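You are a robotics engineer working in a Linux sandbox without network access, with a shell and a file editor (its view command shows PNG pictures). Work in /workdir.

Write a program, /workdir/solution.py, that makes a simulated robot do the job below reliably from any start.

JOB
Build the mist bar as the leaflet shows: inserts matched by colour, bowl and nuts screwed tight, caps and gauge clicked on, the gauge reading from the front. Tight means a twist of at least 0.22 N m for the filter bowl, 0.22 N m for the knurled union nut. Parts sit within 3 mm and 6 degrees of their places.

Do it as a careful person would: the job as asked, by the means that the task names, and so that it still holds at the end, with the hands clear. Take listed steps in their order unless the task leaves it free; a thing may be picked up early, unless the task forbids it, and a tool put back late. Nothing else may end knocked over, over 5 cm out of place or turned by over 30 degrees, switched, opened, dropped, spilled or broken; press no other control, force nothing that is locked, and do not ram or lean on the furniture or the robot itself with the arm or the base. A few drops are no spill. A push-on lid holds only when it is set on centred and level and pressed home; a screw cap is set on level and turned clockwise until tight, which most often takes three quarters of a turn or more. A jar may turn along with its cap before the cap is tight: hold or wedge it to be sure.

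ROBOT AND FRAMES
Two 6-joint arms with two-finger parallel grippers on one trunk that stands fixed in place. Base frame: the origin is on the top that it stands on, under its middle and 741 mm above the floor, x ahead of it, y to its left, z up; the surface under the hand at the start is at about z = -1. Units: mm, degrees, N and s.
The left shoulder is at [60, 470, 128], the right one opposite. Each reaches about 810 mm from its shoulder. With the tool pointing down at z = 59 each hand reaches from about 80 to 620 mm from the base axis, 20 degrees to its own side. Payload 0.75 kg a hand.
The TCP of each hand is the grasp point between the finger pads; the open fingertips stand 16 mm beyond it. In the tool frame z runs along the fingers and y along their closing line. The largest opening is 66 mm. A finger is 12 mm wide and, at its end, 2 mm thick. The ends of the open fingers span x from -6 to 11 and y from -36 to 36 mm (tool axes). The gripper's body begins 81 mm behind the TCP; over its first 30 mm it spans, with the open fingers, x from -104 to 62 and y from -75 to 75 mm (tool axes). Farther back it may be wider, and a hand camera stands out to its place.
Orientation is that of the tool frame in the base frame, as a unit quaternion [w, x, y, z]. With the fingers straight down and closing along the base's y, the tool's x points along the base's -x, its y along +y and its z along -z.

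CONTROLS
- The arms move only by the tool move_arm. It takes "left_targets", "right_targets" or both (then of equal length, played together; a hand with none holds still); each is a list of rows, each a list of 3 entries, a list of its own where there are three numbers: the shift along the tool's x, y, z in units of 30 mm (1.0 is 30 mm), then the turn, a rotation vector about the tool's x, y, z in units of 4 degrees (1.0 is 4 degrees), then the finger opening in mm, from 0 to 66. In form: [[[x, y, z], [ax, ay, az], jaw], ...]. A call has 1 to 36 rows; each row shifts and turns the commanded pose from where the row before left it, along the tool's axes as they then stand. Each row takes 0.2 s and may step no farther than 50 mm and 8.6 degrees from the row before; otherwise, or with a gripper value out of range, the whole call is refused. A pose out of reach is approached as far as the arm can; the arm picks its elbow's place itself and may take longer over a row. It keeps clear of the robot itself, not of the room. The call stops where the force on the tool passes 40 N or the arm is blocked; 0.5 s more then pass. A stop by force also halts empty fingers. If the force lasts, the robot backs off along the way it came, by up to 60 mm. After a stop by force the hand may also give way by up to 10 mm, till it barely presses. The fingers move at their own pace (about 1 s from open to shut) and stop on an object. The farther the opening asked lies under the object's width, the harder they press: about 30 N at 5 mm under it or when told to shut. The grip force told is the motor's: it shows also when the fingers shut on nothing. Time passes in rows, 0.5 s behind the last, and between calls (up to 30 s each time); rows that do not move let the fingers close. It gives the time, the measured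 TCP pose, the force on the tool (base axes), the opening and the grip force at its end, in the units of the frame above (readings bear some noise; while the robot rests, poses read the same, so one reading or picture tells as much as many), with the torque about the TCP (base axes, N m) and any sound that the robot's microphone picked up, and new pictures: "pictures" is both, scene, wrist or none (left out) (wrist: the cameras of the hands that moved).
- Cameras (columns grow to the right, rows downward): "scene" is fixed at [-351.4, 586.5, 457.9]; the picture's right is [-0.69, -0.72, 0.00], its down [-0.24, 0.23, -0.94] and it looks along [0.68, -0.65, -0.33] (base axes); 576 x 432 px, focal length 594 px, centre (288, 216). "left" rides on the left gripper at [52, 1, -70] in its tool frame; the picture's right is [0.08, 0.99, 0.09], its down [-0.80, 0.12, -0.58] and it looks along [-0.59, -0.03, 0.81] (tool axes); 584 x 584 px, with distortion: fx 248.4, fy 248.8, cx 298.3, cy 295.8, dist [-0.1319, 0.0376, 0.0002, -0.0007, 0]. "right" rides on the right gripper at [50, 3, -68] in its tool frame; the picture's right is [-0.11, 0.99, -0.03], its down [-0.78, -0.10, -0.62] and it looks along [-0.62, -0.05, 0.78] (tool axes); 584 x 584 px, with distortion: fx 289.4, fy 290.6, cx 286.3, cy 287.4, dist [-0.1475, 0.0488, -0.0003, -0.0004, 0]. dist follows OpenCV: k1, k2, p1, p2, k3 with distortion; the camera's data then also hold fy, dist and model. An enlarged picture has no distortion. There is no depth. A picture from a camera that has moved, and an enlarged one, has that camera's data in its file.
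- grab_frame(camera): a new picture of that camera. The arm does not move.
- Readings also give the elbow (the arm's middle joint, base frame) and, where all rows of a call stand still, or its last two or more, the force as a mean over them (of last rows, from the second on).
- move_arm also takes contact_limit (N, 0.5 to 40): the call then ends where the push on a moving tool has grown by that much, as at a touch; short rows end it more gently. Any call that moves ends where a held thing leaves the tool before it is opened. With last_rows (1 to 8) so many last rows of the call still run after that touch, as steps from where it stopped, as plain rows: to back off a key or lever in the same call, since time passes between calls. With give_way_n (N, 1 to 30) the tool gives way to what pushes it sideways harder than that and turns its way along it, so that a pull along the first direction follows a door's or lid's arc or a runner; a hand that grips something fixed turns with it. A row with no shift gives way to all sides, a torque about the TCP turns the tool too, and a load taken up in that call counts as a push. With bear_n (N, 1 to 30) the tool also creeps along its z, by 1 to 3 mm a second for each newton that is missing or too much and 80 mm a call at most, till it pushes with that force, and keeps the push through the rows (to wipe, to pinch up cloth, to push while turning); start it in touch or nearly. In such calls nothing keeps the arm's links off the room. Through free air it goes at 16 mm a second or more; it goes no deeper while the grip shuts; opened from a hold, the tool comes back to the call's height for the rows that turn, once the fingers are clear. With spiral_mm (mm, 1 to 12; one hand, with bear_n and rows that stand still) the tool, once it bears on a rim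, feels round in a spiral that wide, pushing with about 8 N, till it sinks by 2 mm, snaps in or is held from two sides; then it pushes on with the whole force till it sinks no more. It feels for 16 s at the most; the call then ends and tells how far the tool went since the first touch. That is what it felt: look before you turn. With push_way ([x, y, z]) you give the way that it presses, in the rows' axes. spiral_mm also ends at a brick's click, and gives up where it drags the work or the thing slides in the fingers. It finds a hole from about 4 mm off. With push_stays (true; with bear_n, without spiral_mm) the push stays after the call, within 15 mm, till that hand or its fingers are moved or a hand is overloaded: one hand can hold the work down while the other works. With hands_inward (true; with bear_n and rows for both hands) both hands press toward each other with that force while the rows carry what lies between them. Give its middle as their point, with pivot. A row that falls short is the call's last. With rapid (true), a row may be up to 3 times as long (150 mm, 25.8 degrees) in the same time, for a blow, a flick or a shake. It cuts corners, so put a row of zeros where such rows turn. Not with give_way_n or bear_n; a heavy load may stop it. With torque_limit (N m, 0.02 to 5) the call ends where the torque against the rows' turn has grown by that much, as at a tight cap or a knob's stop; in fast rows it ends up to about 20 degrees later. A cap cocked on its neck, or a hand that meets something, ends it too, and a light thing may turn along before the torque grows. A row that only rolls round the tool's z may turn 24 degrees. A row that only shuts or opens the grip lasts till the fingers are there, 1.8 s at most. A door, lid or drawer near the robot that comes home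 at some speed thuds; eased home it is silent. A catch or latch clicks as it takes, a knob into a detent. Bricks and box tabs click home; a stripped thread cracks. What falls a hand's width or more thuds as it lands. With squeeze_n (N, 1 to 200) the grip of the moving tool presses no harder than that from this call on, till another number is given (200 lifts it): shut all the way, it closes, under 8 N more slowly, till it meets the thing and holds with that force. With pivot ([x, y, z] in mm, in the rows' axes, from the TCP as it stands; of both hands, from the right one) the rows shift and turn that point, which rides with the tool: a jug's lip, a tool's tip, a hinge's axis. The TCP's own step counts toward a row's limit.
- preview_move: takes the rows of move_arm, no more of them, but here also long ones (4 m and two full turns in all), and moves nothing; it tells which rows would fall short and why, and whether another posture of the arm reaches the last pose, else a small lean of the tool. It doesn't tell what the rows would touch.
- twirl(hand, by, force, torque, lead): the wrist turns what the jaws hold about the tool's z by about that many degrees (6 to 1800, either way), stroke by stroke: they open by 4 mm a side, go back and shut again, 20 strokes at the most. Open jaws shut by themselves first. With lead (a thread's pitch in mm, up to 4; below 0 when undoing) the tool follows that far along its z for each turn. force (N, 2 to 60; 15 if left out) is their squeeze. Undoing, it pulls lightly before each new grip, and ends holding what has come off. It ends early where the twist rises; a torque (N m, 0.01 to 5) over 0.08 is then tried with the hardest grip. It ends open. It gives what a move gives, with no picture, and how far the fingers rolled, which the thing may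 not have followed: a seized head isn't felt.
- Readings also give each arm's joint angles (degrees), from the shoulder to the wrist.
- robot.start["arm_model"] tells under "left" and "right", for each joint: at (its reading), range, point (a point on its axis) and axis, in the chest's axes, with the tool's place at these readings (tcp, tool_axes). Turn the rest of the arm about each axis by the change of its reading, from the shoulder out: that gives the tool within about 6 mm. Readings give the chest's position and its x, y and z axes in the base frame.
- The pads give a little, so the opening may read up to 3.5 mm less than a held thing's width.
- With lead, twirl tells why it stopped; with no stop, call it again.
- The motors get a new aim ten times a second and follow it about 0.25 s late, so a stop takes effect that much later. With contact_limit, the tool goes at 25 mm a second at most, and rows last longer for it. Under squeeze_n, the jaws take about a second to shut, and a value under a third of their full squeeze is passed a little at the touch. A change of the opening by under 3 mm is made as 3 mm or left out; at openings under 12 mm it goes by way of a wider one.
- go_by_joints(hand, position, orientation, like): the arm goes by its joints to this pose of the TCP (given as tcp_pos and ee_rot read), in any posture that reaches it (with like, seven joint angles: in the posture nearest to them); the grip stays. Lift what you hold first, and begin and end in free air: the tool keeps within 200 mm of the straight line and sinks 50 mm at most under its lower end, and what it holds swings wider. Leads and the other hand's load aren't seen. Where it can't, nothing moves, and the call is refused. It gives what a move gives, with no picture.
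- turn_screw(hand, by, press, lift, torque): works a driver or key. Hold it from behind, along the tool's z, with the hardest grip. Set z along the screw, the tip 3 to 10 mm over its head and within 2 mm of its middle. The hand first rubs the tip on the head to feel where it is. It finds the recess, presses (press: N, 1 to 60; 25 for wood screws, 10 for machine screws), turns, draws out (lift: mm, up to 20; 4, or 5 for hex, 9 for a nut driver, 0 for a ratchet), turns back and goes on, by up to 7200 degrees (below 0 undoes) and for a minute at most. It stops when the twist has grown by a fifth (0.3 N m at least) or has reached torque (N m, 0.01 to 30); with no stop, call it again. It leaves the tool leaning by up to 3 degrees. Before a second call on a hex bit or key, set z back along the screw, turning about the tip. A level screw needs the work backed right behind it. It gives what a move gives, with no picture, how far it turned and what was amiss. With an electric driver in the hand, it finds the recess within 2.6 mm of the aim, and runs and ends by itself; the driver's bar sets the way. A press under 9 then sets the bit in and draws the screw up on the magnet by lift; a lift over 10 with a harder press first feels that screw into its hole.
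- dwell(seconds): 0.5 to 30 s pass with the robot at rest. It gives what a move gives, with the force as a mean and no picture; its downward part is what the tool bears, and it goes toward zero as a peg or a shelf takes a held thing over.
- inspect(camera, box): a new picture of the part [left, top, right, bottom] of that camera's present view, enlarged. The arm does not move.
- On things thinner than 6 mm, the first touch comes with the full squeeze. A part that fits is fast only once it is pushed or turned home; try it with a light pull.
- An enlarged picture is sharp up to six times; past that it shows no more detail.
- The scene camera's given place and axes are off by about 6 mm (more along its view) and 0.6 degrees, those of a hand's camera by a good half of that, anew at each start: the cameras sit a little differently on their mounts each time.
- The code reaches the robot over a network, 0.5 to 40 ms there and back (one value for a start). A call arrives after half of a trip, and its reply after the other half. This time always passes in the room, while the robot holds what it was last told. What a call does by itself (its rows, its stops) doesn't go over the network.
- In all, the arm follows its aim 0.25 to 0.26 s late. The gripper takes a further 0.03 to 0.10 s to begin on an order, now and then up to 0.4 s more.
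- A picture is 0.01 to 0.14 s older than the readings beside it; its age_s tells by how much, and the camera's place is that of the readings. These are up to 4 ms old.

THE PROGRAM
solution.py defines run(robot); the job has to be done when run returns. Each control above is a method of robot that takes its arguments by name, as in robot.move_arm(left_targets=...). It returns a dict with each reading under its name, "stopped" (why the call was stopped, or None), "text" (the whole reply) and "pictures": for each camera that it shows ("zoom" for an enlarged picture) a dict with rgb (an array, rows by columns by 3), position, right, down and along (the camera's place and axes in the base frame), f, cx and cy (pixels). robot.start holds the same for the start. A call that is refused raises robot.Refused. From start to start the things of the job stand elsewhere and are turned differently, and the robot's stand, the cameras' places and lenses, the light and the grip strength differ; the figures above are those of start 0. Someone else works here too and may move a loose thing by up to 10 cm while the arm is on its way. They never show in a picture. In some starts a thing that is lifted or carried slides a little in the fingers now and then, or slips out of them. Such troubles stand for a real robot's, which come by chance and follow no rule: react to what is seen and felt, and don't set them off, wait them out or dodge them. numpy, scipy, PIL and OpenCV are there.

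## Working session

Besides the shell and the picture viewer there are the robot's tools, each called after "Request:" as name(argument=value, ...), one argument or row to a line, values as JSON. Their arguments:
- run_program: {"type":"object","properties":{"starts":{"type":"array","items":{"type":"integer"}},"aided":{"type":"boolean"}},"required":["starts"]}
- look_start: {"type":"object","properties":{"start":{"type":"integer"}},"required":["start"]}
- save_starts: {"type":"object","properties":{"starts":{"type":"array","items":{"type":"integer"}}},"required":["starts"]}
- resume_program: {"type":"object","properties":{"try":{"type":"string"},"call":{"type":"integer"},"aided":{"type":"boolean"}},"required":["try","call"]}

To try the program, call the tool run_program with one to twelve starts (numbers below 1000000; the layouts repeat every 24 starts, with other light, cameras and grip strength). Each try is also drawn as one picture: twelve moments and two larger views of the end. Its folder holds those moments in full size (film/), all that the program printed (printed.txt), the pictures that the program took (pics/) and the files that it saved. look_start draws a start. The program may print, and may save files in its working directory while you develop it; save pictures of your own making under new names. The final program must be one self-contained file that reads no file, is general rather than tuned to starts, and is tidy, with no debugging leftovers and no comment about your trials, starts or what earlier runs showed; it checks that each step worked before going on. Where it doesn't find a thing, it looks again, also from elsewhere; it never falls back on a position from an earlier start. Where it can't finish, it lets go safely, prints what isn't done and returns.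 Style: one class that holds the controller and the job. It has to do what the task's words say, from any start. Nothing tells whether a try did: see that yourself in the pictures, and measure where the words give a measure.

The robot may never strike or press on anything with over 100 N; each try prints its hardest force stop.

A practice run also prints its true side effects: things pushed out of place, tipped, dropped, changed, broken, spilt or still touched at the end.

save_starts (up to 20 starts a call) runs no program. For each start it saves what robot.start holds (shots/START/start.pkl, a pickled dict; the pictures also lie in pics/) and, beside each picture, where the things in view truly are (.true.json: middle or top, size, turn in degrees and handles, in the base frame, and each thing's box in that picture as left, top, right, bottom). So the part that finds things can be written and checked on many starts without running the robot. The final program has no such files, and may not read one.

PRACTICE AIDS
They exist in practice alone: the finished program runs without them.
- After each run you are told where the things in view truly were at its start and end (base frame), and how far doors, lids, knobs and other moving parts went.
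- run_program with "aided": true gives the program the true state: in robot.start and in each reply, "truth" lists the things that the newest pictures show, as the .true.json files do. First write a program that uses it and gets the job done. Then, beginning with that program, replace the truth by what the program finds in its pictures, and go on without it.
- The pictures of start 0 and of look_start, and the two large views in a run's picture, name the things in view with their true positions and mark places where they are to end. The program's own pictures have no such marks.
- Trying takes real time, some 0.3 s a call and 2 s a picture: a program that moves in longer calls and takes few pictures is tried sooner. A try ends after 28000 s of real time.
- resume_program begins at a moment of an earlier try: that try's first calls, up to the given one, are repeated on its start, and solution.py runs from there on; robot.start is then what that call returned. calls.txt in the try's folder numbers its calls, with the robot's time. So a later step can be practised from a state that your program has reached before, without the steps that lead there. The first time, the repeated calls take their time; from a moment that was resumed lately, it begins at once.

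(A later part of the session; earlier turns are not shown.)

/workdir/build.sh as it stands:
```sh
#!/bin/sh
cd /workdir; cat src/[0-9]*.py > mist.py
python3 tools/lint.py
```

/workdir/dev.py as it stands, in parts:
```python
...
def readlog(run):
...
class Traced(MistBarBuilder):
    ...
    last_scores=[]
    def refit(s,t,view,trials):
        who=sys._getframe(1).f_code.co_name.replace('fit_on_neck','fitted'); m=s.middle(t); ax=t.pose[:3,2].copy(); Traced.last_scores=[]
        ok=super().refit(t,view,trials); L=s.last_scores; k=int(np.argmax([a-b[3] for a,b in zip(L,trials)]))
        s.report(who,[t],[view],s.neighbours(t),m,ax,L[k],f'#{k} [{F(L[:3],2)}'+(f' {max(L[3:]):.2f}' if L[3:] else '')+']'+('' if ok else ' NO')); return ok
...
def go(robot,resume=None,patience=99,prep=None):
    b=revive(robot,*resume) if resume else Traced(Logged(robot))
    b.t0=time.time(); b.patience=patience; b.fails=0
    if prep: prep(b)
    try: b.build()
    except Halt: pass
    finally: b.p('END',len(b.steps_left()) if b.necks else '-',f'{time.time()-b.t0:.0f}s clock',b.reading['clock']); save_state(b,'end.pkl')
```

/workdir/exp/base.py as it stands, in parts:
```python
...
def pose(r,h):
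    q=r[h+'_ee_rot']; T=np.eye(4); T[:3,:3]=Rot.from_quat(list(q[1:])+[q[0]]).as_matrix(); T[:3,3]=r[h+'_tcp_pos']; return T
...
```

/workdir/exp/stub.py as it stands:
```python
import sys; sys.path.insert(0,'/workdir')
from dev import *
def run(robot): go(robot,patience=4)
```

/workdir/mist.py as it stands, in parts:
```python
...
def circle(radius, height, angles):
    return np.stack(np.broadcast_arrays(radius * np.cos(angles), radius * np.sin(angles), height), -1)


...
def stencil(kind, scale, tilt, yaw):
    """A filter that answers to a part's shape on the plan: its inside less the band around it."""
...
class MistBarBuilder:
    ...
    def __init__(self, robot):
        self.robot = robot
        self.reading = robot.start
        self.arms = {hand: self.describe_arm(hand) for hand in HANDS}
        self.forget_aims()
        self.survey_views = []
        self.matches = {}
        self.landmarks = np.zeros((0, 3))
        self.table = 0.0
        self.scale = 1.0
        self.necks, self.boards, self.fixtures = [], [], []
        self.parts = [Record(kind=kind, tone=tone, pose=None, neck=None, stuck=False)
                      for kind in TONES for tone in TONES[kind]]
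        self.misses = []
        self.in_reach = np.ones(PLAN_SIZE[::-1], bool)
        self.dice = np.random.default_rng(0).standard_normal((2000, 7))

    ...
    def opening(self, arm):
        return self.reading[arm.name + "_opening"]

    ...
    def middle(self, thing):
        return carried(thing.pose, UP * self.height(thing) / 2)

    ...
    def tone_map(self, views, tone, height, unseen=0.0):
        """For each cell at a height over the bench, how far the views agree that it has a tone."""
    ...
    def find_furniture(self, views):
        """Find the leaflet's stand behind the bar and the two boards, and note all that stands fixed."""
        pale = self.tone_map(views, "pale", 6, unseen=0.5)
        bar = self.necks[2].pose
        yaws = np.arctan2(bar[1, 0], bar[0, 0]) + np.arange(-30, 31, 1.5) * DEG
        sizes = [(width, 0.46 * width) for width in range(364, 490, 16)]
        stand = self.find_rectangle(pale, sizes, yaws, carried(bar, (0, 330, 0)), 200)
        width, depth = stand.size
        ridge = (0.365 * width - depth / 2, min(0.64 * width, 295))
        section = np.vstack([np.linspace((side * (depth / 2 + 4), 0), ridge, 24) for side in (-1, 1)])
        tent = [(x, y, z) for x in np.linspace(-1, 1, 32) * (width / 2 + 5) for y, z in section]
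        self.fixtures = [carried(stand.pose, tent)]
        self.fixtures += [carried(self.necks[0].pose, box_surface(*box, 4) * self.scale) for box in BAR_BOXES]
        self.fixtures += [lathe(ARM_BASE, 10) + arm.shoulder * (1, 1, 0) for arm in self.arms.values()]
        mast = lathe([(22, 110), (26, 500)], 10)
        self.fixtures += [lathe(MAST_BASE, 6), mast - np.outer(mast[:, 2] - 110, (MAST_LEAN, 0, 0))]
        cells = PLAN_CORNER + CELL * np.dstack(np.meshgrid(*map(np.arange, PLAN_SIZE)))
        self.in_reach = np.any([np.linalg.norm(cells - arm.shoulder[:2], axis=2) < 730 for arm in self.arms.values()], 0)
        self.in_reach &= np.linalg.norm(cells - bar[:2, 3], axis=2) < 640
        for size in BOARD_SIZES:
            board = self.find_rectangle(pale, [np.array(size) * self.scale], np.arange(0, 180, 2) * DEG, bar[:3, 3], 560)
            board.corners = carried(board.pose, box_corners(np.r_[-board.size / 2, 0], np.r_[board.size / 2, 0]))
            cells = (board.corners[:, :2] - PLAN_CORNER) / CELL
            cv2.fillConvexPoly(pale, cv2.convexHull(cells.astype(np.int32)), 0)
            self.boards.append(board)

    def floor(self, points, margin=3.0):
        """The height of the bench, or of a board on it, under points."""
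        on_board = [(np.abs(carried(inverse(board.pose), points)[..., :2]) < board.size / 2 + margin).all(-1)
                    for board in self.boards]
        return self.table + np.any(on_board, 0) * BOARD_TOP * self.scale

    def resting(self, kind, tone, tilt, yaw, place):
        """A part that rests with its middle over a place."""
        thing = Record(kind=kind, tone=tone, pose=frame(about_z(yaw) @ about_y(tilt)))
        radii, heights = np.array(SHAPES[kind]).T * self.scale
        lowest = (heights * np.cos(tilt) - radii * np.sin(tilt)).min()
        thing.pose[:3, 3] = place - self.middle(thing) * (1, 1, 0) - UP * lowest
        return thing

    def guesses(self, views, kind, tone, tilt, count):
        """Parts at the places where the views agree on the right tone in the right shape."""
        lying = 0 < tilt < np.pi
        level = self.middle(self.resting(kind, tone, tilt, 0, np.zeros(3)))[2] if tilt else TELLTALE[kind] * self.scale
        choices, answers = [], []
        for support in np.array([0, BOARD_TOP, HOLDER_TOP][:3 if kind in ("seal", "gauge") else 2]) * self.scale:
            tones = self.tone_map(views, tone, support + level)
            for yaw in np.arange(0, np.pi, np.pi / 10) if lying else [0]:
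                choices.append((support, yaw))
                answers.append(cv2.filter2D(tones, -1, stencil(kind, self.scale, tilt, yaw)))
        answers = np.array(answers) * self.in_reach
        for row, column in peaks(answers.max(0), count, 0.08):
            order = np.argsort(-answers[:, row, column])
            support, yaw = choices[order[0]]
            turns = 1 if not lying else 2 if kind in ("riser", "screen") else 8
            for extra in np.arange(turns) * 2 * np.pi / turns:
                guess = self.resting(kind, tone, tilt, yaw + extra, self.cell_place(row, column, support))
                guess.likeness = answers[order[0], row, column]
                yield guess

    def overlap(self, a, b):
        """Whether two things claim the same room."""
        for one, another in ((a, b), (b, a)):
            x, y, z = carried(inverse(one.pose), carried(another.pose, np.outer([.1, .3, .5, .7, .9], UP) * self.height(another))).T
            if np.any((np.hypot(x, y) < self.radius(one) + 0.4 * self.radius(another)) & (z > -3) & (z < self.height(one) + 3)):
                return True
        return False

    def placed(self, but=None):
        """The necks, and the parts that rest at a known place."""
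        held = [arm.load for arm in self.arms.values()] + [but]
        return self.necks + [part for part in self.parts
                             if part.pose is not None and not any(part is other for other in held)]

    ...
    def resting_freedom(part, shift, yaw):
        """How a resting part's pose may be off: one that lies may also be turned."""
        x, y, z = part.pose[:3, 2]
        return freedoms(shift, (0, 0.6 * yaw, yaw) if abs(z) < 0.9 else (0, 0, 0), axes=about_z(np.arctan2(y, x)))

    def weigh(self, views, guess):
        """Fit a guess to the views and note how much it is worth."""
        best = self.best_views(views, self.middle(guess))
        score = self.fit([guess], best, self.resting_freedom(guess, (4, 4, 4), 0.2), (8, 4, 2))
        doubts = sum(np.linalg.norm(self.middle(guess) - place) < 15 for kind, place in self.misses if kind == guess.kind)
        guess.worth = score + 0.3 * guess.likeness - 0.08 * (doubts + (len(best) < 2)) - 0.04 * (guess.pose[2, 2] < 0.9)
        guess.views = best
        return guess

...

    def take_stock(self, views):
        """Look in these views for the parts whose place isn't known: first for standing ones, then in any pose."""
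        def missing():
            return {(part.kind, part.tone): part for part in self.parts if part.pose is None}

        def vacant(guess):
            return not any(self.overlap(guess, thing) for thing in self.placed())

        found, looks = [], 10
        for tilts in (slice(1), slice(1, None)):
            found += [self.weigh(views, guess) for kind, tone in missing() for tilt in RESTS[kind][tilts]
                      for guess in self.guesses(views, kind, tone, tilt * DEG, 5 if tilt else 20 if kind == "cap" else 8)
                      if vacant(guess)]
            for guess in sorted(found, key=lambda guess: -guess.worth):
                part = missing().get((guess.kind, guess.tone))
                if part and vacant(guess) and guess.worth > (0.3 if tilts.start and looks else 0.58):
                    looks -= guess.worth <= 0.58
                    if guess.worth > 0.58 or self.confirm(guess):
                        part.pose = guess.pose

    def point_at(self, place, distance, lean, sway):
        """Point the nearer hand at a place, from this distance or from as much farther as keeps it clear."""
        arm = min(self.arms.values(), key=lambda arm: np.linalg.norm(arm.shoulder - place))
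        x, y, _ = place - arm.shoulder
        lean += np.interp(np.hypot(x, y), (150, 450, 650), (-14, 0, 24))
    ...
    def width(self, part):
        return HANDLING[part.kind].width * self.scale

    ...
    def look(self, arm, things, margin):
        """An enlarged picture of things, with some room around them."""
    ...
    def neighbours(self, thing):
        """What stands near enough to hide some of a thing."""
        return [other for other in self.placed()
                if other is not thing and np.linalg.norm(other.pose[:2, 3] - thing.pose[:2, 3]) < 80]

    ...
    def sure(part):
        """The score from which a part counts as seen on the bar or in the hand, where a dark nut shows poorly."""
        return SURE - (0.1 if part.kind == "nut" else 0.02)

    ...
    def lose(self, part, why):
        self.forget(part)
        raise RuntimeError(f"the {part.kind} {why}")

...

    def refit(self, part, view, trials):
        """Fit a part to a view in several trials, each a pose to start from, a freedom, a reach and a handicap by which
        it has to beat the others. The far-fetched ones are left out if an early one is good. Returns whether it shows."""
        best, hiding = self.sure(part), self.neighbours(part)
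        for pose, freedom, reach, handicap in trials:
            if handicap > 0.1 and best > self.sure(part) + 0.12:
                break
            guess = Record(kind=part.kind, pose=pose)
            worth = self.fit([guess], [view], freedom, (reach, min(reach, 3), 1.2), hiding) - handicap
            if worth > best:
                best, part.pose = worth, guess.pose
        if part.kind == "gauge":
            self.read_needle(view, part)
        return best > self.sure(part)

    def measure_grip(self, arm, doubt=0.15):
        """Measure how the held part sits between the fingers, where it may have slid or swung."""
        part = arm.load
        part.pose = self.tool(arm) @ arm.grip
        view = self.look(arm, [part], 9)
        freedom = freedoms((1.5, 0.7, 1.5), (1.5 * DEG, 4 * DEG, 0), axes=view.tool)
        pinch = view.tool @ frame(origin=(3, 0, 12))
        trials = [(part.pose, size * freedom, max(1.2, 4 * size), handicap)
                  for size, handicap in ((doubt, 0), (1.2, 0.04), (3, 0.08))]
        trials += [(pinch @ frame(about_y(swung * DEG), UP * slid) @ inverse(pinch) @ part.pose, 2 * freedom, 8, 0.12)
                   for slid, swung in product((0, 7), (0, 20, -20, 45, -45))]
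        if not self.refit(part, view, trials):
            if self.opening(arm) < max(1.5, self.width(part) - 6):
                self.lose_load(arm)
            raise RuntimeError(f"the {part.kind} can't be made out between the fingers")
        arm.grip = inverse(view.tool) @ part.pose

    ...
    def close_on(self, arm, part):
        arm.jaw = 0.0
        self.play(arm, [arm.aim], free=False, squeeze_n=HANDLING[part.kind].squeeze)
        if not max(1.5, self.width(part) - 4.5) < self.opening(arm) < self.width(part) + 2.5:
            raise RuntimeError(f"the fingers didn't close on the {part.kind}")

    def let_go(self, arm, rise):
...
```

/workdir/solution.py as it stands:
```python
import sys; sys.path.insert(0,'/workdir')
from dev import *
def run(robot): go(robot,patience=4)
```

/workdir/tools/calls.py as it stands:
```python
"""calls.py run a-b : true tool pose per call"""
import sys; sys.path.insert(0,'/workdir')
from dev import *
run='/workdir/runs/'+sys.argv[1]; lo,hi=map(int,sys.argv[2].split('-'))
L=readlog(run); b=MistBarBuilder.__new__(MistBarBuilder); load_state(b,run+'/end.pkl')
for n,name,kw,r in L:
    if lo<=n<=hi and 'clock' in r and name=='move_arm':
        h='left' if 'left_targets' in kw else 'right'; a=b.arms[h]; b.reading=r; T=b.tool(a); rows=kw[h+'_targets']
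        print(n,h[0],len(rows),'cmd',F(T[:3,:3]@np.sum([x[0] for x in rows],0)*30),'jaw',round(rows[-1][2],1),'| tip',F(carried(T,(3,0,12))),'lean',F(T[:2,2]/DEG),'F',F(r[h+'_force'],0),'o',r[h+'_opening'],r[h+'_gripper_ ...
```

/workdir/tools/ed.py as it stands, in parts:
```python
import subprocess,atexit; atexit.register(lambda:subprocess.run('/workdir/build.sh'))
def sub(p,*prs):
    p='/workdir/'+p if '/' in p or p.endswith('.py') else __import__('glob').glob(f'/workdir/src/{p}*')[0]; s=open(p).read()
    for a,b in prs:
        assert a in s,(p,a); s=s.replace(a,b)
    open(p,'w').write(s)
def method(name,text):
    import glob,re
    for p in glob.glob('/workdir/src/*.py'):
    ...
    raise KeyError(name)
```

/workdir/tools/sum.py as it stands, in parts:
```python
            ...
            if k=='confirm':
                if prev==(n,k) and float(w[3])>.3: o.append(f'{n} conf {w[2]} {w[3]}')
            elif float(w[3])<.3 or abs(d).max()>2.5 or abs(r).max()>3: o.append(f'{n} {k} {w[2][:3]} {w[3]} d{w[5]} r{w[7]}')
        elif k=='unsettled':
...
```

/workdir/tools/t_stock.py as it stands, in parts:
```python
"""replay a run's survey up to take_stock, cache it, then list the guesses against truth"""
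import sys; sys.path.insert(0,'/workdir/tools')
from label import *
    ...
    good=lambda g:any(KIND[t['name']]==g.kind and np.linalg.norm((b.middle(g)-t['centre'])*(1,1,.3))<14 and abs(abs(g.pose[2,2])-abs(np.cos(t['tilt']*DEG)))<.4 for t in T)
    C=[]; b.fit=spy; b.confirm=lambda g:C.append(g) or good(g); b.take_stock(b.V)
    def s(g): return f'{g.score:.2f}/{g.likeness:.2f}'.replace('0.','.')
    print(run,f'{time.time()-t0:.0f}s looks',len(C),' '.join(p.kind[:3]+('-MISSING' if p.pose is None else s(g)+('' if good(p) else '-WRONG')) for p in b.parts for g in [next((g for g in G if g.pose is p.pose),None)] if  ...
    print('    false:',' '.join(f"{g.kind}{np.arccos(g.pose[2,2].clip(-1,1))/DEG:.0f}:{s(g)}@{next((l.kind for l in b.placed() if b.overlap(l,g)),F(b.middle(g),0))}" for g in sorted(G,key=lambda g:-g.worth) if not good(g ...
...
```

View /workdir/viz/m.png

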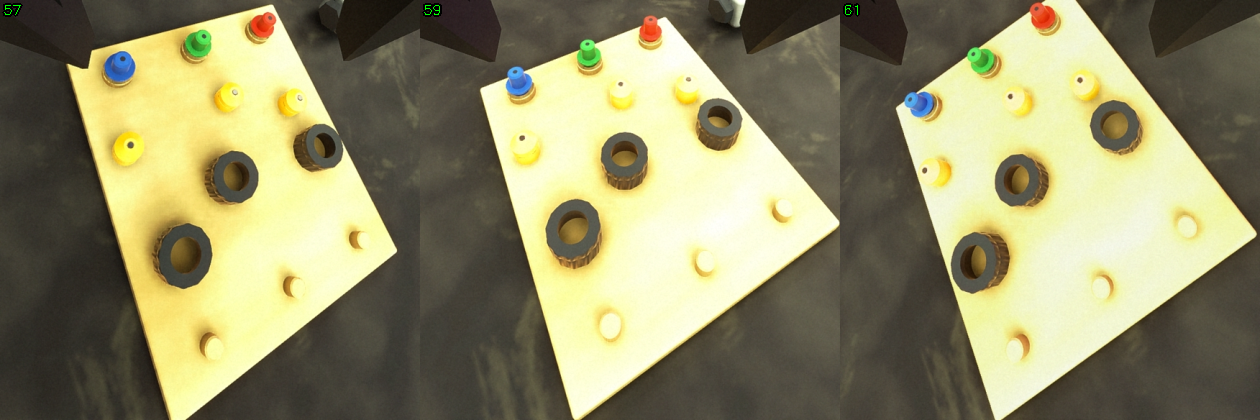

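```bash
cd /workdir && cat > /tmp/e3.py <<'EOF'
import sys; sys.path.insert(0,'/workdir/tools')
from ed import *
sub('30',("        self.in_reach = np.ones(PLAN_SIZE[::-1], bool)\n","        self.in_reach = self.on_boards = np.ones(PLAN_SIZE[::-1], bool)\n"))
sub('60',('''            cells = (board.corners[:, :2] - PLAN_CORNER) / CELL
            cv2.fillConvexPoly(pale, cv2.convexHull(cells.astype(np.int32)), 0)
            self.boards.append(board)
''','''            cv2.fillConvexPoly(pale, cv2.convexHull(((board.corners[:, :2] - PLAN_CORNER) / CELL).astype(np.int32)), 0)
            self.boards.append(board)
        self.on_boards = self.floor(np.dstack([cells, 0 * self.in_reach])) > self.table
'''),
('''            tones = self.tone_map(views, tone, support + level)
''','''            tones, likely = self.tone_map(views, tone, support + level), 0.6 + 0.4 * (self.on_boards == (support > 0))
'''),("stencil(kind, self.scale, tilt, yaw)))","stencil(kind, self.scale, tilt, yaw)) * likely)"),
('''        doubts = sum(np.linalg.norm(self.middle(guess) - place) < 15 for kind, place in self.misses if kind == guess.kind)
        guess.worth = score + 0.3 * guess.likeness - 0.08 * (doubts + (len(best) < 2)) - 0.04 * (guess.pose[2, 2] < 0.9)
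        guess.views = best
''','''        guess.worth = score + 0.3 * guess.likeness - 0.08 * (len(best) < 2) - self.doubt(guess)
'''),
('''    def weigh(self''','''    def doubt(self, guess):
        """What counts against a guess: that it doesn't stand, and that such a part was missed there before."""
        misses = sum(np.linalg.norm(self.middle(guess) - place) < 15 for kind, place in self.misses if kind == guess.kind)
        return 0.03 * misses ** 2 + 0.06 * (guess.pose[2, 2] < 0.9)

    def weigh(self'''))
method('confirm','''
    def confirm(self, guess, rivals):
        """Whether a closer picture bears out a doubtful guess, in its own pose or that of a rival at the same place."""
        place = self.middle(guess)
        view = self.look(self.point_at(place, 150, 0, 0), [guess], 16)
        upright = [self.resting(guess.kind, guess.tone, 0, 0, np.r_[place[:2], self.floor(place)] + offset)
                   for offset in circle(6, 0, np.arange(5) * 72 * DEG)]
        trials = [(other.pose, self.resting_freedom(other, (4, 4, 2), 0.15), 8, self.doubt(other))
                  for other in rivals + upright]
        return self.refit(guess, view, trials, 0.4)
''')
method('take_stock','''
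    def take_stock(self, views):
        """Look in these views for the parts whose place isn't known: first for standing ones, then in any pose."""
        def missing():
            return {(part.kind, part.tone): part for part in self.parts if part.pose is None}

        def wanted(guess):
            return (guess.kind, guess.tone) in missing() and not any(self.overlap(guess, thing) for thing in self.placed())

        found = []
        for tilts, looks in ((slice(1), 0), (slice(1, None), 8)):
            found += [self.weigh(views, guess) for kind, tone in missing() for tilt in RESTS[kind][tilts]
                      for guess in self.guesses(views, kind, tone, tilt * DEG, 5 if tilt else 20 if kind == "cap" else 8)
                      if wanted(guess)]
            for guess in sorted(found, key=lambda guess: -guess.worth):
                if wanted(guess) and looks and 0.28 < guess.worth <= 0.58:
                    rivals = [other for other in found if (other.kind, other.tone) == (guess.kind, guess.tone)
                              and np.linalg.norm(self.middle(other) - self.middle(guess)) < 18]
                    for other in rivals:
                        other.worth = 0
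                    guess.worth, looks = float(self.confirm(guess, rivals)), looks - 1
                if wanted(guess) and guess.worth > 0.58:
                    missing()[guess.kind, guess.tone].pose = guess.pose
''')
sub('80',("def refit(self, part, view, trials):","def refit(self, part, view, trials, least):"),
("best, hiding = self.sure(part), self.neighbours(part)","best, hiding = least, self.neighbours(part)"),("best > self.sure(part) + 0.12","best > least + 0.12"),("return best > self.sure(part)","return best > least"),
("self.refit(part, view, trials)","self.refit(part, view, trials, self.sure(part))"),
('''        if not max(1.5, self.width(part) - 4.5) < self.opening(arm) < self.width(part) + 2.5:
            raise RuntimeError(f"the fingers didn't close on the {part.kind}")
''','''        if not max(1.5, self.width(part) - 4.5) < self.opening(arm) < self.width(part) + 2.5:
            self.lose(part, "isn't felt between the fingers")
'''))
sub('tools/t_stock.py',("b.confirm=lambda g:C.append(g) or good(g)","b.confirm=lambda g,R:C.append(g) or [setattr(g,'pose',r.pose) for r in R if good(r)]!=[]"),("g.worth<.65","g.worth<.65 or g.worth==1"))
sub('tools/sum.py',("if prev==(n,k) and float(w[3])>.3","if float(w[3])>.3"),("d{w[5]} r{w[7]}')","d{w[5]} r{w[7]}'+(' '+w[10] if w[10:] else '')+' NO'*(w[-1]=='NO'))"))
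EOF
python3 /tmp/e3.py; rm -f runs/*/survey.pkl; (python3 tools/t_stock.py 038_start25 038_start32 & python3 tools/t_stock.py 038_start27 038_start38; wait) 2>&1 | tail -12
```

```text
long 952
long 953
long 1186
long 1240
long 1727
038_start27 11s looks 3 cap.19/.53 cap.19/.53 cap.32/.52
    false: 
038_start25 10s looks 3 sea.46/.42 cap.22/.29 cap.39/.37 cap.40/.49
    false: 
038_start38 9s looks 0 scr.41/.70 ins.39/.83 cap.40/.70 cap.42/.70
    false: 
038_start32 10s looks 1 bow.54/.56 ins.39/.84 cap.36/.69 cap.38/.68 cap.37/.80
    false: cap87:.32/.68@127,-221,1 cap86:.32/.68@256,271,10
```

Request:
run_program(
  starts=[25,27,32,38],
)

```text
start 25: the program ran to its end; ended at 146 s after 65 calls; force stops 0; side effects: none; picture: runs/039_start25/film.png
truly, at the start (base frame, mm): filter seal middle [488.0, -421.0, 19.0], turned 153.0 degrees; filter screen middle [627.0, -98.0, 26.0], turned 55.0 degrees; flow insert middle [438.0, 355.0, 19.0], turned -145.0 degrees; riser tube middle [522.0, 219.0, 31.0], turned 57.0 degrees; flow insert middle [427.0, 230.0, 19.0], turned 141.0 degrees; riser tube middle [227.0, 130.0, 31.0], turned -74.0 degrees; flow insert middle [432.0, 292.0, 19.0], turned 84.0 degrees; riser tube middle [534.0, 172.0, 31.0], turned -122.0 degrees; filter bowl middle [402.0, -404.0, 30.0], turned 23.0 degrees; pressure gauge middle [369.0, -162.0, 14.0], turned 69.0 degrees; knurled union nut middle [319.0, 240.0, 15.0], turned -53.0 degrees; mist cap middle [359.0, 239.0, 16.0], turned 180.0 degrees; knurled union nut middle [334.0, 316.0, 15.0], turned 177.0 degrees; mist cap middle [385.0, 288.0, 16.0], turned 53.0 degrees; knurled union nut middle [311.0, 366.0, 15.0], turned 163.0 degrees; mist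 cap middle [384.0, 371.0, 16.0], turned 117.0 degrees
truly, at the end (base frame, mm): filter seal middle [488.0, -421.0, 19.0], turned 153.0 degrees; filter screen middle [627.0, -98.0, 26.0], turned 55.0 degrees; flow insert middle [438.0, 355.0, 19.0], turned -145.0 degrees; riser tube middle [522.0, 219.0, 31.0], turned 57.0 degrees; flow insert middle [427.0, 230.0, 19.0], turned 141.0 degrees; riser tube middle [227.0, 130.0, 31.0], turned -74.0 degrees; flow insert middle [432.0, 292.0, 19.0], turned 84.0 degrees; riser tube middle [534.0, 172.0, 31.0], turned -122.0 degrees; filter bowl middle [402.0, -404.0, 30.0], turned 23.0 degrees; pressure gauge middle [369.0, -162.0, 14.0], turned 69.0 degrees; knurled union nut middle [319.0, 240.0, 15.0], turned -53.0 degrees; mist cap middle [359.0, 239.0, 16.0], turned 180.0 degrees; knurled union nut middle [334.0, 316.0, 15.0], turned 177.0 degrees; mist cap middle [385.0, 288.0, 16.0], turned 53.0 degrees; knurled union nut middle [311.0, 366.0, 15.0], turned 163.0 degrees; mist cap middle [384.0, 371.0, 16.0], turned 117.0 degrees
Given up: Traced.refit() takes 4 positional arguments but 5 were given. Not fitted: seal, screen, bowl, insert, insert, insert, riser, riser, riser, nut, nut, nut, cap, cap, cap, gauge.

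start 27: the program ran to its end; ended at 149 s after 65 calls; force stops 0; side effects: none; picture: runs/039_start27/film.png
truly, at the start (base frame, mm): filter seal middle [205.0, 285.0, 15.0], turned -132.0 degrees; filter screen middle [416.0, 227.0, 22.0], turned 12.0 degrees; flow insert middle [346.0, -413.0, 15.0], turned 35.0 degrees; riser tube middle [351.0, -81.0, 27.0], turned 106.0 degrees; flow insert middle [289.0, -304.0, 15.0], turned -118.0 degrees; riser tube middle [243.0, -147.0, 0.0], turned 20.0 degrees; flow insert middle [318.0, -359.0, 15.0], turned -82.0 degrees; riser tube middle [304.0, -562.0, 27.0], turned 3.0 degrees; filter bowl middle [307.0, 264.0, 26.0], turned -19.0 degrees; pressure gauge middle [304.0, 93.0, 10.0], turned 78.0 degrees; knurled union nut middle [401.0, -252.0, 11.0], turned -157.0 degrees; mist cap middle [345.0, -277.0, 12.0], turned -165.0 degrees; knurled union nut middle [434.0, -313.0, 11.0], turned 150.0 degrees; mist cap middle [372.0, -341.0, 12.0], turned -91.0 degrees; knurled union nut middle [447.0, -364.0, 11.0], turned 102.0 degrees; mist cap middle [387.0, -397.0, 12.0], turned -63.0 degrees
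truly, at the end (base frame, mm): filter seal middle [205.0, 285.0, 15.0], turned -132.0 degrees; filter screen middle [416.0, 227.0, 22.0], turned 12.0 degrees; flow insert middle [346.0, -413.0, 15.0], turned 35.0 degrees; riser tube middle [351.0, -81.0, 27.0], turned 106.0 degrees; flow insert middle [289.0, -304.0, 15.0], turned -118.0 degrees; riser tube middle [243.0, -147.0, 0.0], turned 20.0 degrees; flow insert middle [318.0, -359.0, 15.0], turned -82.0 degrees; riser tube middle [304.0, -562.0, 27.0], turned 3.0 degrees; filter bowl middle [307.0, 264.0, 26.0], turned -19.0 degrees; pressure gauge middle [304.0, 93.0, 10.0], turned 78.0 degrees; knurled union nut middle [401.0, -252.0, 11.0], turned -157.0 degrees; mist cap middle [345.0, -277.0, 12.0], turned -165.0 degrees; knurled union nut middle [434.0, -313.0, 11.0], turned 150.0 degrees; mist cap middle [372.0, -341.0, 12.0], turned -91.0 degrees; knurled union nut middle [447.0, -364.0, 11.0], turned 102.0 degrees; mist cap middle [387.0, -397.0, 12.0], turned -63.0 degrees
Given up: Traced.refit() takes 4 positional arguments but 5 were given. Not fitted: seal, screen, bowl, insert, insert, insert, riser, riser, riser, nut, nut, nut, cap, cap, cap, gauge.

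start 32: the program ran to its end; ended at 155 s after 70 calls; force stops 0; side effects: mb seal is still touched; picture: runs/039_start32/film.png
truly, at the start (base frame, mm): filter seal middle [299.0, 279.0, 22.0], turned -73.0 degrees; filter screen middle [22.0, 155.0, 28.0], turned -39.0 degrees; riser tube middle [384.0, 32.0, 33.0], turned -137.0 degrees; flow insert middle [135.0, -251.0, 22.0], turned -126.0 degrees; riser tube middle [100.0, -89.0, 33.0], turned 147.0 degrees; flow insert middle [162.0, -304.0, 22.0], turned 117.0 degrees; riser tube middle [394.0, -327.0, 33.0], turned -133.0 degrees; filter bowl middle [440.0, 415.0, 22.0], turned 109.0 degrees; pressure gauge middle [388.0, 201.0, 35.0], turned 74.0 degrees; knurled union nut middle [281.0, -233.0, 17.0], turned 166.0 degrees; mist cap middle [199.0, -237.0, 18.0], turned -116.0 degrees; knurled union nut middle [267.0, -290.0, 17.0], turned -74.0 degrees; mist cap middle [225.0, -294.0, 18.0], turned -27.0 degrees; knurled union nut middle [280.0, -349.0, 17.0], turned -82.0 degrees; mist cap middle [218.0, -360.0, 18.0], turned -26.0 degrees; filter parts board middle [344.0, 241.0, 12.0], turned -86.0 degrees
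truly, at the end (base frame, mm): filter seal middle [299.0, 280.0, 63.0], turned -72.0 degrees; filter screen middle [22.0, 155.0, 28.0], turned -39.0 degrees; riser tube middle [384.0, 32.0, 33.0], turned -137.0 degrees; flow insert middle [135.0, -251.0, 22.0], turned -126.0 degrees; riser tube middle [100.0, -89.0, 33.0], turned 147.0 degrees; flow insert middle [162.0, -304.0, 22.0], turned 117.0 degrees; riser tube middle [394.0, -327.0, 33.0], turned -133.0 degrees; filter bowl middle [440.0, 415.0, 22.0], turned 109.0 degrees; pressure gauge middle [388.0, 201.0, 35.0], turned 74.0 degrees; knurled union nut middle [281.0, -233.0, 17.0], turned 166.0 degrees; mist cap middle [199.0, -237.0, 18.0], turned -116.0 degrees; knurled union nut middle [267.0, -290.0, 17.0], turned -74.0 degrees; mist cap middle [225.0, -294.0, 18.0], turned -27.0 degrees; knurled union nut middle [280.0, -349.0, 17.0], turned -82.0 degrees; mist cap middle [218.0, -360.0, 18.0], turned -26.0 degrees; filter parts board middle [345.0, 241.0, 12.0], turned -86.0 degrees

start 38: the program ran to its end; ended at 153 s after 70 calls; force stops 0; side effects: mb seal is still touched; picture: runs/039_start38/film.png
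truly, at the start (base frame, mm): filter seal middle [227.0, 398.0, 23.0], turned 3.0 degrees; filter screen middle [94.0, 91.0, 30.0], turned 156.0 degrees; flow insert middle [109.0, -285.0, 23.0], turned -72.0 degrees; riser tube middle [372.0, -441.0, 35.0], turned -178.0 degrees; flow insert middle [186.0, -163.0, 23.0], turned 31.0 degrees; riser tube middle [378.0, 51.0, 35.0], turned -10.0 degrees; flow insert middle [134.0, -229.0, 23.0], turned -81.0 degrees; riser tube middle [445.0, -160.0, 35.0], turned 28.0 degrees; filter bowl middle [336.0, 421.0, 28.0], turned 107.0 degrees; pressure gauge middle [248.0, 257.0, 28.0], turned 76.0 degrees; knurled union nut middle [273.0, -230.0, 19.0], turned 5.0 degrees; mist cap middle [218.0, -203.0, 20.0], turned -66.0 degrees; knurled union nut middle [239.0, -269.0, 19.0], turned -151.0 degrees; mist cap middle [191.0, -262.0, 20.0], turned 125.0 degrees; knurled union nut middle [208.0, -326.0, 19.0], turned 12.0 degrees; mist cap middle [155.0, -311.0, 20.0], turned -138.0 degrees
truly, at the end (base frame, mm): filter seal middle [227.0, 399.0, 67.0], turned 4.0 degrees; filter screen middle [94.0, 91.0, 30.0], turned 156.0 degrees; flow insert middle [109.0, -285.0, 23.0], turned -72.0 degrees; riser tube middle [372.0, -441.0, 35.0], turned -178.0 degrees; flow insert middle [186.0, -163.0, 23.0], turned 31.0 degrees; riser tube middle [378.0, 51.0, 35.0], turned -10.0 degrees; flow insert middle [134.0, -229.0, 23.0], turned -81.0 degrees; riser tube middle [445.0, -160.0, 35.0], turned 28.0 degrees; filter bowl middle [336.0, 421.0, 28.0], turned 107.0 degrees; pressure gauge middle [248.0, 258.0, 28.0], turned 76.0 degrees; knurled union nut middle [273.0, -230.0, 19.0], turned 5.0 degrees; mist cap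 middle [218.0, -203.0, 20.0], turned -66.0 degrees; knurled union nut middle [239.0, -269.0, 19.0], turned -151.0 degrees; mist cap middle [191.0, -262.0, 20.0], turned 125.0 degrees; knurled union nut middle [208.0, -326.0, 19.0], turned 12.0 degrees; mist cap middle [155.0, -311.0, 20.0], turned -138.0 degrees
```

```bash
cd /workdir && python3 tools/sum.py 039
```

```text
== 039_start25 
   65 END 16 121s clock 145.8
== 039_start27 
   65 END 16 130s clock 148.5
== 039_start32 sea0@61
   61 stock 16 ['bowl 430,418,21 t93']; scale 1.025; 
   70 SETBACK sea0 'Traced.refit() takes 4 positional arguments but 5 were given'); 0 TRACE Traceback (most recent call last): |   File "/workdir/dev.py", line 125, in do_step |     try: return super().do_step(kind,neck) |                 ~~~~~~~~~~~~~~~^^^^^^^^^^^ |   File "/workdir/mist.py", line 1703, in do_step |     self.pick(part, move) |     ~~~~~~~~~^^^^^^^^^^^^ |   File "/workdir/mist.py", line 1500, in pick |     self.measure_grip(arm, doubt=1) |     ~~~~~~~~~~~~~~~~~^^^^^^^^^^^^^^ |   File "/workdir/mist.py", line 1367, in measure_grip |     if not self.refit(part, view, trials, self.sure(part)): |            ~~~~~~~~~~^^^^^^^^^^^^^^^^^^^^^^^^^^^^^^^^^^^^^ | TypeError: Traced.refit() takes 4 positional arguments but 5 were given | ; 70 END 16 132s clock 154.6
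== 039_start38 sea0@61
   61 stock 16 ['bowl 343,419,26 t81']; scale 1.041; 
   70 SETBACK sea0 'Traced.refit() takes 4 positional arguments but 5 were given'); 0 TRACE Traceback (most recent call last): |   File "/workdir/dev.py", line 125, in do_step |     try: return super().do_step(kind,neck) |                 ~~~~~~~~~~~~~~~^^^^^^^^^^^ |   File "/workdir/mist.py", line 1703, in do_step |     self.pick(part, move) |     ~~~~~~~~~^^^^^^^^^^^^ |   File "/workdir/mist.py", line 1500, in pick |     self.measure_grip(arm, doubt=1) |     ~~~~~~~~~~~~~~~~~^^^^^^^^^^^^^^ |   File "/workdir/mist.py", line 1367, in measure_grip |     if not self.refit(part, view, trials, self.sure(part)): |            ~~~~~~~~~~^^^^^^^^^^^^^^^^^^^^^^^^^^^^^^^^^^^^^ | TypeError: Traced.refit() takes 4 positional arguments but 5 were given | ; 70 END 16 136s clock 153.2
```

```bash
cd /workdir && sed -i 's/def refit(s,t,view,trials):/def refit(s,t,view,trials,*a):/; s/super().refit(t,view,trials);/super().refit(t,view,trials,*a);/' dev.py && cat > tools/res.sh <<'EOF'
#!/bin/sh
# res.sh RUN CALL [patience] : solution.py that resumes;  res.sh : plain stub
cd /workdir
if [ -z "$1" ]; then cp exp/stub.py solution.py; else
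printf "import sys; sys.path.insert(0,'/workdir')\nfrom dev import *\ndef run(robot): go(robot,('$1',$2),patience=${3:-4})\n" > solution.py; fi
EOF
chmod +x tools/res.sh; tools/res.sh 039_start32 61
```

```text
(no output)
```

Request:
resume_program(
  try="039_start32",
  call=61,
)

```text
start 32: the program ran to its end; ended at 1527 s after 912 calls; force stops 2, the hardest at 53 N; side effects: none; picture: runs/040_start32/film.png
truly, at the start (base frame, mm): filter seal middle [299.0, 279.0, 22.0], turned -73.0 degrees; filter screen middle [22.0, 155.0, 28.0], turned -39.0 degrees; riser tube middle [384.0, 32.0, 33.0], turned -137.0 degrees; flow insert middle [135.0, -251.0, 22.0], turned -126.0 degrees; riser tube middle [100.0, -89.0, 33.0], turned 147.0 degrees; flow insert middle [162.0, -304.0, 22.0], turned 117.0 degrees; riser tube middle [394.0, -327.0, 33.0], turned -133.0 degrees; filter bowl middle [440.0, 415.0, 22.0], turned 109.0 degrees; pressure gauge middle [388.0, 201.0, 35.0], turned 74.0 degrees; knurled union nut middle [281.0, -233.0, 17.0], turned 166.0 degrees; mist cap middle [199.0, -237.0, 18.0], turned -116.0 degrees; knurled union nut middle [267.0, -290.0, 17.0], turned -74.0 degrees; mist cap middle [225.0, -294.0, 18.0], turned -27.0 degrees; knurled union nut middle [280.0, -349.0, 17.0], turned -82.0 degrees; mist cap middle [218.0, -360.0, 18.0], turned -26.0 degrees; filter parts board middle [344.0, 241.0, 12.0], turned -86.0 degrees
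truly, at the end (base frame, mm): filter seal middle [235.0, 171.0, 52.0], turned -94.0 degrees; riser tube middle [225.0, 38.0, 100.0], turned -153.0 degrees; riser tube middle [219.0, -25.0, 100.0], turned 137.0 degrees; riser tube middle [215.0, -88.0, 100.0], turned -87.0 degrees; filter bowl middle [235.0, 170.0, 87.0], turned 16.0 degrees; pressure gauge middle [229.0, 101.0, 70.0], turned -94.0 degrees; knurled union nut middle [225.0, 38.0, 63.0], turned -75.0 degrees; mist cap middle [215.0, -88.0, 137.0], turned -106.0 degrees; knurled union nut middle [215.0, -88.0, 63.0], turned -90.0 degrees; knurled union nut middle [220.0, -25.0, 63.0], turned -80.0 degrees; outlet parts board middle [247.0, -290.0, 8.0], turned -81.0 degrees; filter parts board middle [345.0, 241.0, 12.0], turned -87.0 degrees; thumb nut middle [264.0, 824.0, 101.0], turned -94.0 degrees
The mist bar is built.
```

```bash
cd /workdir && python3 tools/sum.py 040
```

```text
== 040_start32 sea0@61 scr0@114 bow0@156 ins2@255 ins3@287 ins4@315 ris2@351 ris3@384 ris4@422 nut2@458 nut3@538 nut4@660 cap2@774x3 cap3@828x2 cap4@884 gau1@911x2
   156 fitted scr 0.49 d0.4,-0.1,-4.5 r0.2,0.9 #0; 158 locate bow 0.58 d-1.4,1.0,2.9 r-0.0,1.0; 250 T bow0 1/0.83; 409 uns pass_onto -0.4,-1.6,-0.4; 493 fitted nut 0.29 d-0.2,-0.2,1.6 r0.0,0.0; 533 T nut2 7/0.50; 537 fitted nut 0.29 d0.5,-0.4,-0.5 r0.0,0.7 #0; 537 fitted nut 0.27 d0.3,-0.5,0.7 r0.0,0.0; 579 fitted nut 0.27 d0.6,0.2,0.2 r0.0,0.0; 655 T nut3 8/0.45; 659 fitted nut 0.36 d2.5,0.3,-4.7 r-0.3,0.6 #0; 659 fitted nut 0.28 d0.4,-0.4,7.2 r0.0,0.0; 699 fitted nut 0.23 d0.2,0.6,-1.2 r0.0,0.0; 750 stopped in row 19 (right hand): the force on the tool passed its limit at 53 N (the readin; 751 stopped in row 3 (right hand): the force on the tool passed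 its limit at 40 N (the reading; 752 T nut4 0/0.25; 769 T nut4 15/0.43; 773 fitted nut 0.35 d1.5,1.2,-4.3 r0.0,0.9 #0; 773 fitted nut 0.27 d0.4,1.5,1.9 r0.0,0.0; 824 snap; 880 snap; 906 snap; 967 snap; 973 END 0 1104s clock 1527.0
```

```bash
cd /workdir && awk '$1>=136 && $1<=156 || $1>=690 && $1<=700|| $1>=748 && $1<=830 || $1>=850 && $1<=880 || $1>=935' runs/040_start32/out.txt | cut -c1-210; python3 tools/calls.py 040_start32 744-756
```

```text
152   press 29.1/-5 25.6/3 23.4/4 21.7/5 20.5/6 19.3/6 18.8/6 15.7/6 12.4/7 8.8/5 5.5/7 2.2/6 -1.0/10 -1.1/11 -1.7/13 -4.5/12 -4.5/1 xy -0.0,0.6
156   fitted screen 0.49 d 0.4,-0.1,-4.5 r 0.2,0.9 at 224.5,174.4,48.1 #0 [0.49,0.49]
156 STEP bowl 0 87s
156   plan left 60 476,288,-5 7s
695   press 33.6/-3 31.0/4 29.7/8 27.7/4 25.4/3 22.9/4 20.4/5 18.0/4 15.6/4 13.0/5 9.9/4 7.0/3 4.3/4 1.2/4 -0.5/4 -0.5/-4 xy -0.2,-0.6
699   fitted nut 0.33 d 0.8,-0.2,-0.5 r 0.3,0.6 at 206.0,-85.7,58.4 #0 [0.33,0.33]
699   fitted nut 0.23 d 0.2,0.6,-1.2 r 0.0,0.0 at 205.4,-84.8,59.6 
700   strokes right 0 290,130
750   ! stopped in row 19 (right hand): the force on the tool passed its limit at 53 N (the readin None
751   ! stopped in row 3 (right hand): the force on the tool passed its limit at 40 N (the reading None
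752   tighten 0/0.09 0/0.25 0/0.23 o 7.4
759   ! stopped in row 4 (right hand): the torque grew by the amount asked; the commanded pose is  None
769   tighten 0/-0.15 -0/0.05 -0/0.12 0/0.24 2/0.23 4/0.17 7/0.14 10/0.22 12/0.32 15/0.43 14/-0.13 o 29.0
773   fitted nut 0.35 d 1.5,1.2,-4.3 r 0.0,0.9 at 207.4,-86.3,56.4 #0 [0.35,0.35]
773   fitted nut 0.27 d 0.4,1.5,1.9 r 0.0,0.0 at 206.3,-86.3,54.5 
774 STEP cap 2 904s
774   plan right 0  0s
776   locate cap 0.63 d -0.8,0.2,0.8 r 0.0,0.0 at 216.9,-290.8,5.0 
776   locate cap 0.47 d -0.8,0.1,5.7 r 0.0,0.0 at 216.9,-290.8,21.5 
780   shut -1.2 29.3
782   grip cap 0.67 d -0.2,0.1,-0.4 r -0.0,-0.2 at 218.5,-290.0,50.9 #0 [0.67,0.68,0.70]
784   neck port 0.46 d 0.1,-0.1,0.3 r 0.0,0.0 at 215.5,40.3,-3.6 
784   sight_neck riser 0.70 d 0.0,0.0,0.0 r 0.0,0.0 at 215.3,40.3,63.9 
785   grip cap 0.66 d 0.1,-0.0,-0.1 r 0.1,0.1 at 190.3,24.9,156.9 #0 [0.66,0.65,0.65]
788   grip cap 0.63 d 0.0,0.0,0.0 r 0.0,0.0 at 215.1,40.3,137.9 #0 [0.63,0.63,0.63]
794   press 14.2/5 11.7/4 9.1/4 8.3/2 8.0/5 8.0/8 8.5/3 xy -1.0,-1.1
796   grip cap 0.63 d 0.0,0.0,0.0 r 0.0,0.0 at 215.5,39.9,137.6 #0 [0.63,0.63,0.63]
807   press 14.1/-6 12.0/5 9.5/4 8.8/10 4.3/3 3.5/4 3.4/2 1.3/7 1.3/10 1.0/20 1.6/4 xy -0.5,0.0
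811   fitted cap 0.68 d 0.2,-0.0,-0.3 r 0.0,-0.5 at 214.8,40.4,125.6 #0 [0.68,0.69]
824   ! None snap
825   press 8.1/-6 8.9/1 8.5/-1 3.9/2 2.2/12 2.1/13 2.0/16 2.0/11 2.0/13 1.1/21 1.2/-1 xy -0.1,-0.7
828   fitted cap 0.69 d -0.1,0.1,0.3 r 0.1,-0.1 at 214.7,40.3,124.5 #0 [0.69,0.70]
828 STEP cap 3 962s
828   plan right 0  0s
830   locate cap 0.62 d -0.7,0.3,0.7 r 0.0,0.0 at 209.8,-357.7,5.1 
830   locate cap 0.47 d -0.7,0.2,6.0 r 0.0,0.0 at 209.8,-357.7,21.3 
850   unsettled pass_onto 0.3,-1.0,-0.6 -0.3,0.1,0.0 F 1,4,-1
862   press 14.0/-1 11.0/1 9.4/3 8.6/3 5.3/4 1.6/4 0.2/-2 0.1/-2 -0.2/4 -0.3/10 -0.5/14 -0.8/18 0.1/-5 xy 0.0,-0.0
866   fitted cap 0.69 d 0.3,-0.1,-0.1 r 0.1,-0.2 at 210.6,-22.6,125.5 #0 [0.69,0.69]
880   ! None snap
947   press 15.0/-4 12.0/4 10.1/2 8.1/5 6.6/5 4.4/4 2.5/5 0.1/4 0.1/5 -0.0/12 -0.2/14 -0.3/18 0.2/2 xy 0.3,0.2
951   needle True 0.0 off -0.0
951   fitted gauge 0.63 d -0.2,-0.1,-0.4 r 0.1,-0.3 at 219.6,103.8,50.2 #0 [0.63,0.63]
967   ! None snap
968   press 5.6/0 3.4/3 1.5/4 0.6/7 0.5/10 0.4/7 0.1/12 0.1/17 -0.2/18 -0.9/29 -0.3/3 xy 0.1,0.1
971   needle True -0.1 off -0.2
971   fitted gauge 0.65 d 0.1,-0.2,0.1 r -0.0,-0.1 at 219.4,104.0,48.6 #0 [0.65,0.65]
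973 END 0 1104s clock 1527.0
744 r 1 cmd 0.0,0.0,0.0 jaw 0.0 | tip 209.6,-85.0,63.0 lean 0.0,-0.2 F 1,-1,0 o 31.7 28.8  
745 r 24 cmd -1.7,-0.2,-10.9 jaw 0.0 | tip 202.9,-88.1,62.3 lean -0.1,-0.4 F 2,1,4 o 31.7 29.2  
746 r 3 cmd 0.0,0.0,0.0 jaw 39.6 | tip 202.0,-87.2,62.1 lean -0.2,-0.2 F 0,-2,1 o 39.6 0.1  
747 r 25 cmd -4.3,-0.3,5.7 jaw 39.6 | tip 209.9,-83.9,62.7 lean 0.2,0.0 F -2,-2,-2 o 39.6 0.0  
748 r 1 cmd -2.0,-0.4,2.5 jaw 39.6 | tip 208.7,-84.6,62.9 lean -0.0,-0.1 F 1,4,-1 o 39.6 0.1  
749 r 1 cmd 0.0,0.0,0.0 jaw 0.0 | tip 209.0,-85.2,62.5 lean -0.2,-0.3 F 2,2,0 o 30.5 29.4  
750 r 24 cmd -0.4,-3.0,-6.6 jaw 0.0 | tip 205.0,-108.6,62.5 lean -0.7,-4.2 F -0,-2,8 o 16.8 28.3  stopped in row 19 (right hand): the force on the tool passed
751 r 3 cmd -0.4,0.0,0.0 jaw 0.0 | tip 203.9,-111.0,62.9 lean -0.8,-4.9 F -2,0,5 o 7.4 28.8  stopped in row 3 (right hand): the force on the tool passed 
752 r 2 cmd -0.0,-0.0,-0.0 jaw 0.0 | tip 203.9,-111.0,62.9 lean -0.8,-4.9 F -3,0,6 o 7.4 28.5  
753 r 3 cmd 0.0,0.0,0.0 jaw 39.6 | tip 203.1,-110.9,63.1 lean -1.1,-4.8 F -1,-3,-1 o 39.6 0.0  
754 r 18 cmd -24.5,-6.9,0.8 jaw 39.6 | tip 208.8,-81.8,63.8 lean -0.1,0.5 F -1,-5,0 o 39.6 0.1  
755 r 1 cmd -2.0,-7.1,-3.5 jaw 39.6 | tip 208.6,-85.3,62.2 lean -0.1,-0.2 F 1,2,2 o 39.6 0.0  
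756 r 1 cmd 2.6,6.2,3.5 jaw 39.6 | tip 209.0,-84.8,62.7 lean 0.0,-0.1 F -1,-7,-0 o 39.6 0.2  
```

```bash
cd /workdir && python3 - <<'EOF'
from dev import *
L=readlog('runs/040_start32')
for n,name,kw,r in L:
    if n in (705,706,710,715,735,740,745,749,750,751): print(n,name,len(kw.get('right_targets',[])),r['right_joint angles'],r['right_tcp_pos'],r['right_force'],r['right_wrist_torque'],r['right_opening'],r['clock'])
    if n in(750,): print(r['text'][:600])
EOF
python3 tools/calls.py 040_start32 703-743 | awk '$3>10' | cut -c1-110; ls runs/040_start32/film | head -20
```

```text
705 move_arm 1 [69.8, 15.7, 0.0, 97.5, -2.0, 64.5, -127.2] [211.8, -76.1, 83.2] [0.1, 2.3, 3.4] [-0.16, -0.03, -0.04] 40.1 1130.7
706 move_arm 1 [69.7, 16.0, 0.0, 97.8, -1.9, 64.4, -127.0] [211.5, -77.7, 79.6] [-1.1, -1.8, 1.9] [0.11, 0.01, 0.02] 40.1 1131.4
710 move_arm 24 [69.8, 15.5, 0.0, 98.2, -1.9, 64.3, 32.3] [210.8, -78.6, 80.6] [1.7, 1.9, 0.2] [-0.19, 0.21, 0.03] 31.7 1142.8
715 move_arm 1 [69.6, 15.7, 0.0, 97.8, -1.9, 64.2, -127.1] [212.7, -77.0, 81.7] [-2.1, -7.7, 1.1] [-0.2, 0.11, -0.05] 39.8 1152.1
735 move_arm 25 [69.9, 15.7, 0.0, 97.9, -2.0, 63.7, -127.3] [211.0, -74.9, 81.6] [2.3, 3.9, -2.7] [-0.19, 0.05, -0.03] 39.6 1212.1
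740 move_arm 24 [69.8, 16.0, 0.0, 98.4, -1.9, 63.8, 31.9] [210.4, -78.7, 76.1] [1.9, 2.0, -0.7] [-0.35, -0.11, 0.09] 31.0 1220.7
745 move_arm 24 [69.7, 16.1, 0.0, 98.5, -1.9, 63.6, 32.2] [211.0, -78.5, 75.4] [2.1, 1.0, 3.6] [-0.28, 0.1, 0.06] 31.7 1237.1
749 move_arm 1 [69.6, 16.1, 0.0, 98.4, -1.8, 63.6, -127.2] [211.8, -78.3, 75.7] [1.5, 1.9, 0.4] [-0.34, -0.06, 0.0] 30.5 1245.9
750 move_arm 24 [69.2, 15.5, 0.0, 99.6, -2.8, 67.0, -17.1] [211.4, -97.1, 75.0] [-0.4, -2.2, 7.9] [0.16, 0.01, 0.09] 16.8 1250.1
clock: 1250.1
left_tcp_pos: [326.2, 463.1, 333.2]
left_ee_rot: [0.023, -0.023, 0.999, -0.043]
left_force: [-1.6, -0.6, -4.0]
left_wrist_torque: [0.07, -0.2, 0.04]
left_opening: 37.0
left_gripper_force: 0.1
left_joint angles: [-2.3, -16.1, 0.0, 86.8, 5.2, 106.7, 2.0]
left_elbow: [34.0, 469.1, 432.9]
right_tcp_pos: [211.4, -97.1, 75.0]
right_ee_rot: [-0.006, -0.691, 0.722, -0.028]
right_force: [-0.4, -2.2, 7.9]
right_wrist_torque: [0.16, 0.01, 0.09]
right_opening: 16.8
right_gripper_force: 28.3
right_joint angles: [69.2, 15.5, 0.0, 99.6, -2.8, 67.0, -17.1]
right_elbow: [109.0, -342.0, 401.0]
rig
751 move_arm 3 [69.3, 15.4, 0.0, 99.6, -3.0, 67.7, -17.0] [210.3, -99.3, 75.3] [-1.6, 0.5, 5.2] [0.01, -0.78, 0.25] 7.4 1251.3
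710 r 24 cmd -0.6,0.6,-8.6 jaw 0.0 | tip 202.7,-88.1,67.4 lean -0.1,-0.2 F 2,2,0 o 31.7 28.9  
712 r 25 cmd -3.6,-1.9,-4.5 jaw 39.6 | tip 210.0,-81.5,68.7 lean 0.4,0.2 F -1,-4,1 o 39.8 0.2  
718 r 24 cmd -1.3,-1.9,0.2 jaw 0.0 | tip 202.8,-88.4,66.3 lean -0.2,-0.7 F 1,-0,11 o 31.0 29.1  
720 r 25 cmd -1.0,1.4,12.4 jaw 39.6 | tip 208.9,-84.9,67.9 lean -0.0,0.2 F 3,7,-1 o 39.8 0.0  
723 r 24 cmd -0.9,0.3,-3.2 jaw 0.0 | tip 203.1,-87.9,66.4 lean -0.2,-0.5 F -0,-5,4 o 30.5 29.0  
725 r 25 cmd -0.5,2.9,3.6 jaw 39.6 | tip 208.1,-85.7,64.6 lean -0.2,-0.4 F 0,0,-1 o 39.6 0.0  
728 r 24 cmd -0.2,3.3,-7.2 jaw 0.0 | tip 202.0,-88.9,65.0 lean -0.2,-0.5 F 2,4,5 o 31.7 29.2  
730 r 25 cmd -3.7,-1.3,-4.7 jaw 39.6 | tip 209.5,-81.9,66.1 lean 0.1,0.2 F -3,-7,-1 o 39.8 0.0  
733 r 24 cmd -2.8,-5.2,-0.6 jaw 0.0 | tip 203.8,-87.7,62.5 lean -0.2,-0.2 F 0,2,-5 o 30.5 28.5  
735 r 25 cmd -1.3,-3.7,8.2 jaw 39.6 | tip 208.3,-81.7,68.3 lean 0.2,0.5 F 2,4,-3 o 39.6 0.4  
740 r 24 cmd -0.3,-3.4,-4.2 jaw 0.0 | tip 202.3,-88.3,63.0 lean -0.2,-0.5 F 2,2,-1 o 31.0 29.0  
742 r 25 cmd -3.6,0.5,3.8 jaw 39.6 | tip 209.8,-84.3,63.0 lean -0.0,0.1 F -1,-2,-4 o 39.8 0.0  
00_0s.png
01_56s.png
02_96s.png
03_161s.png
04_248s.png
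05_393s.png
06_537s.png
07_736s.png
08_907s.png
09_1116s.png
10_1304s.png
11_1527s.png
```

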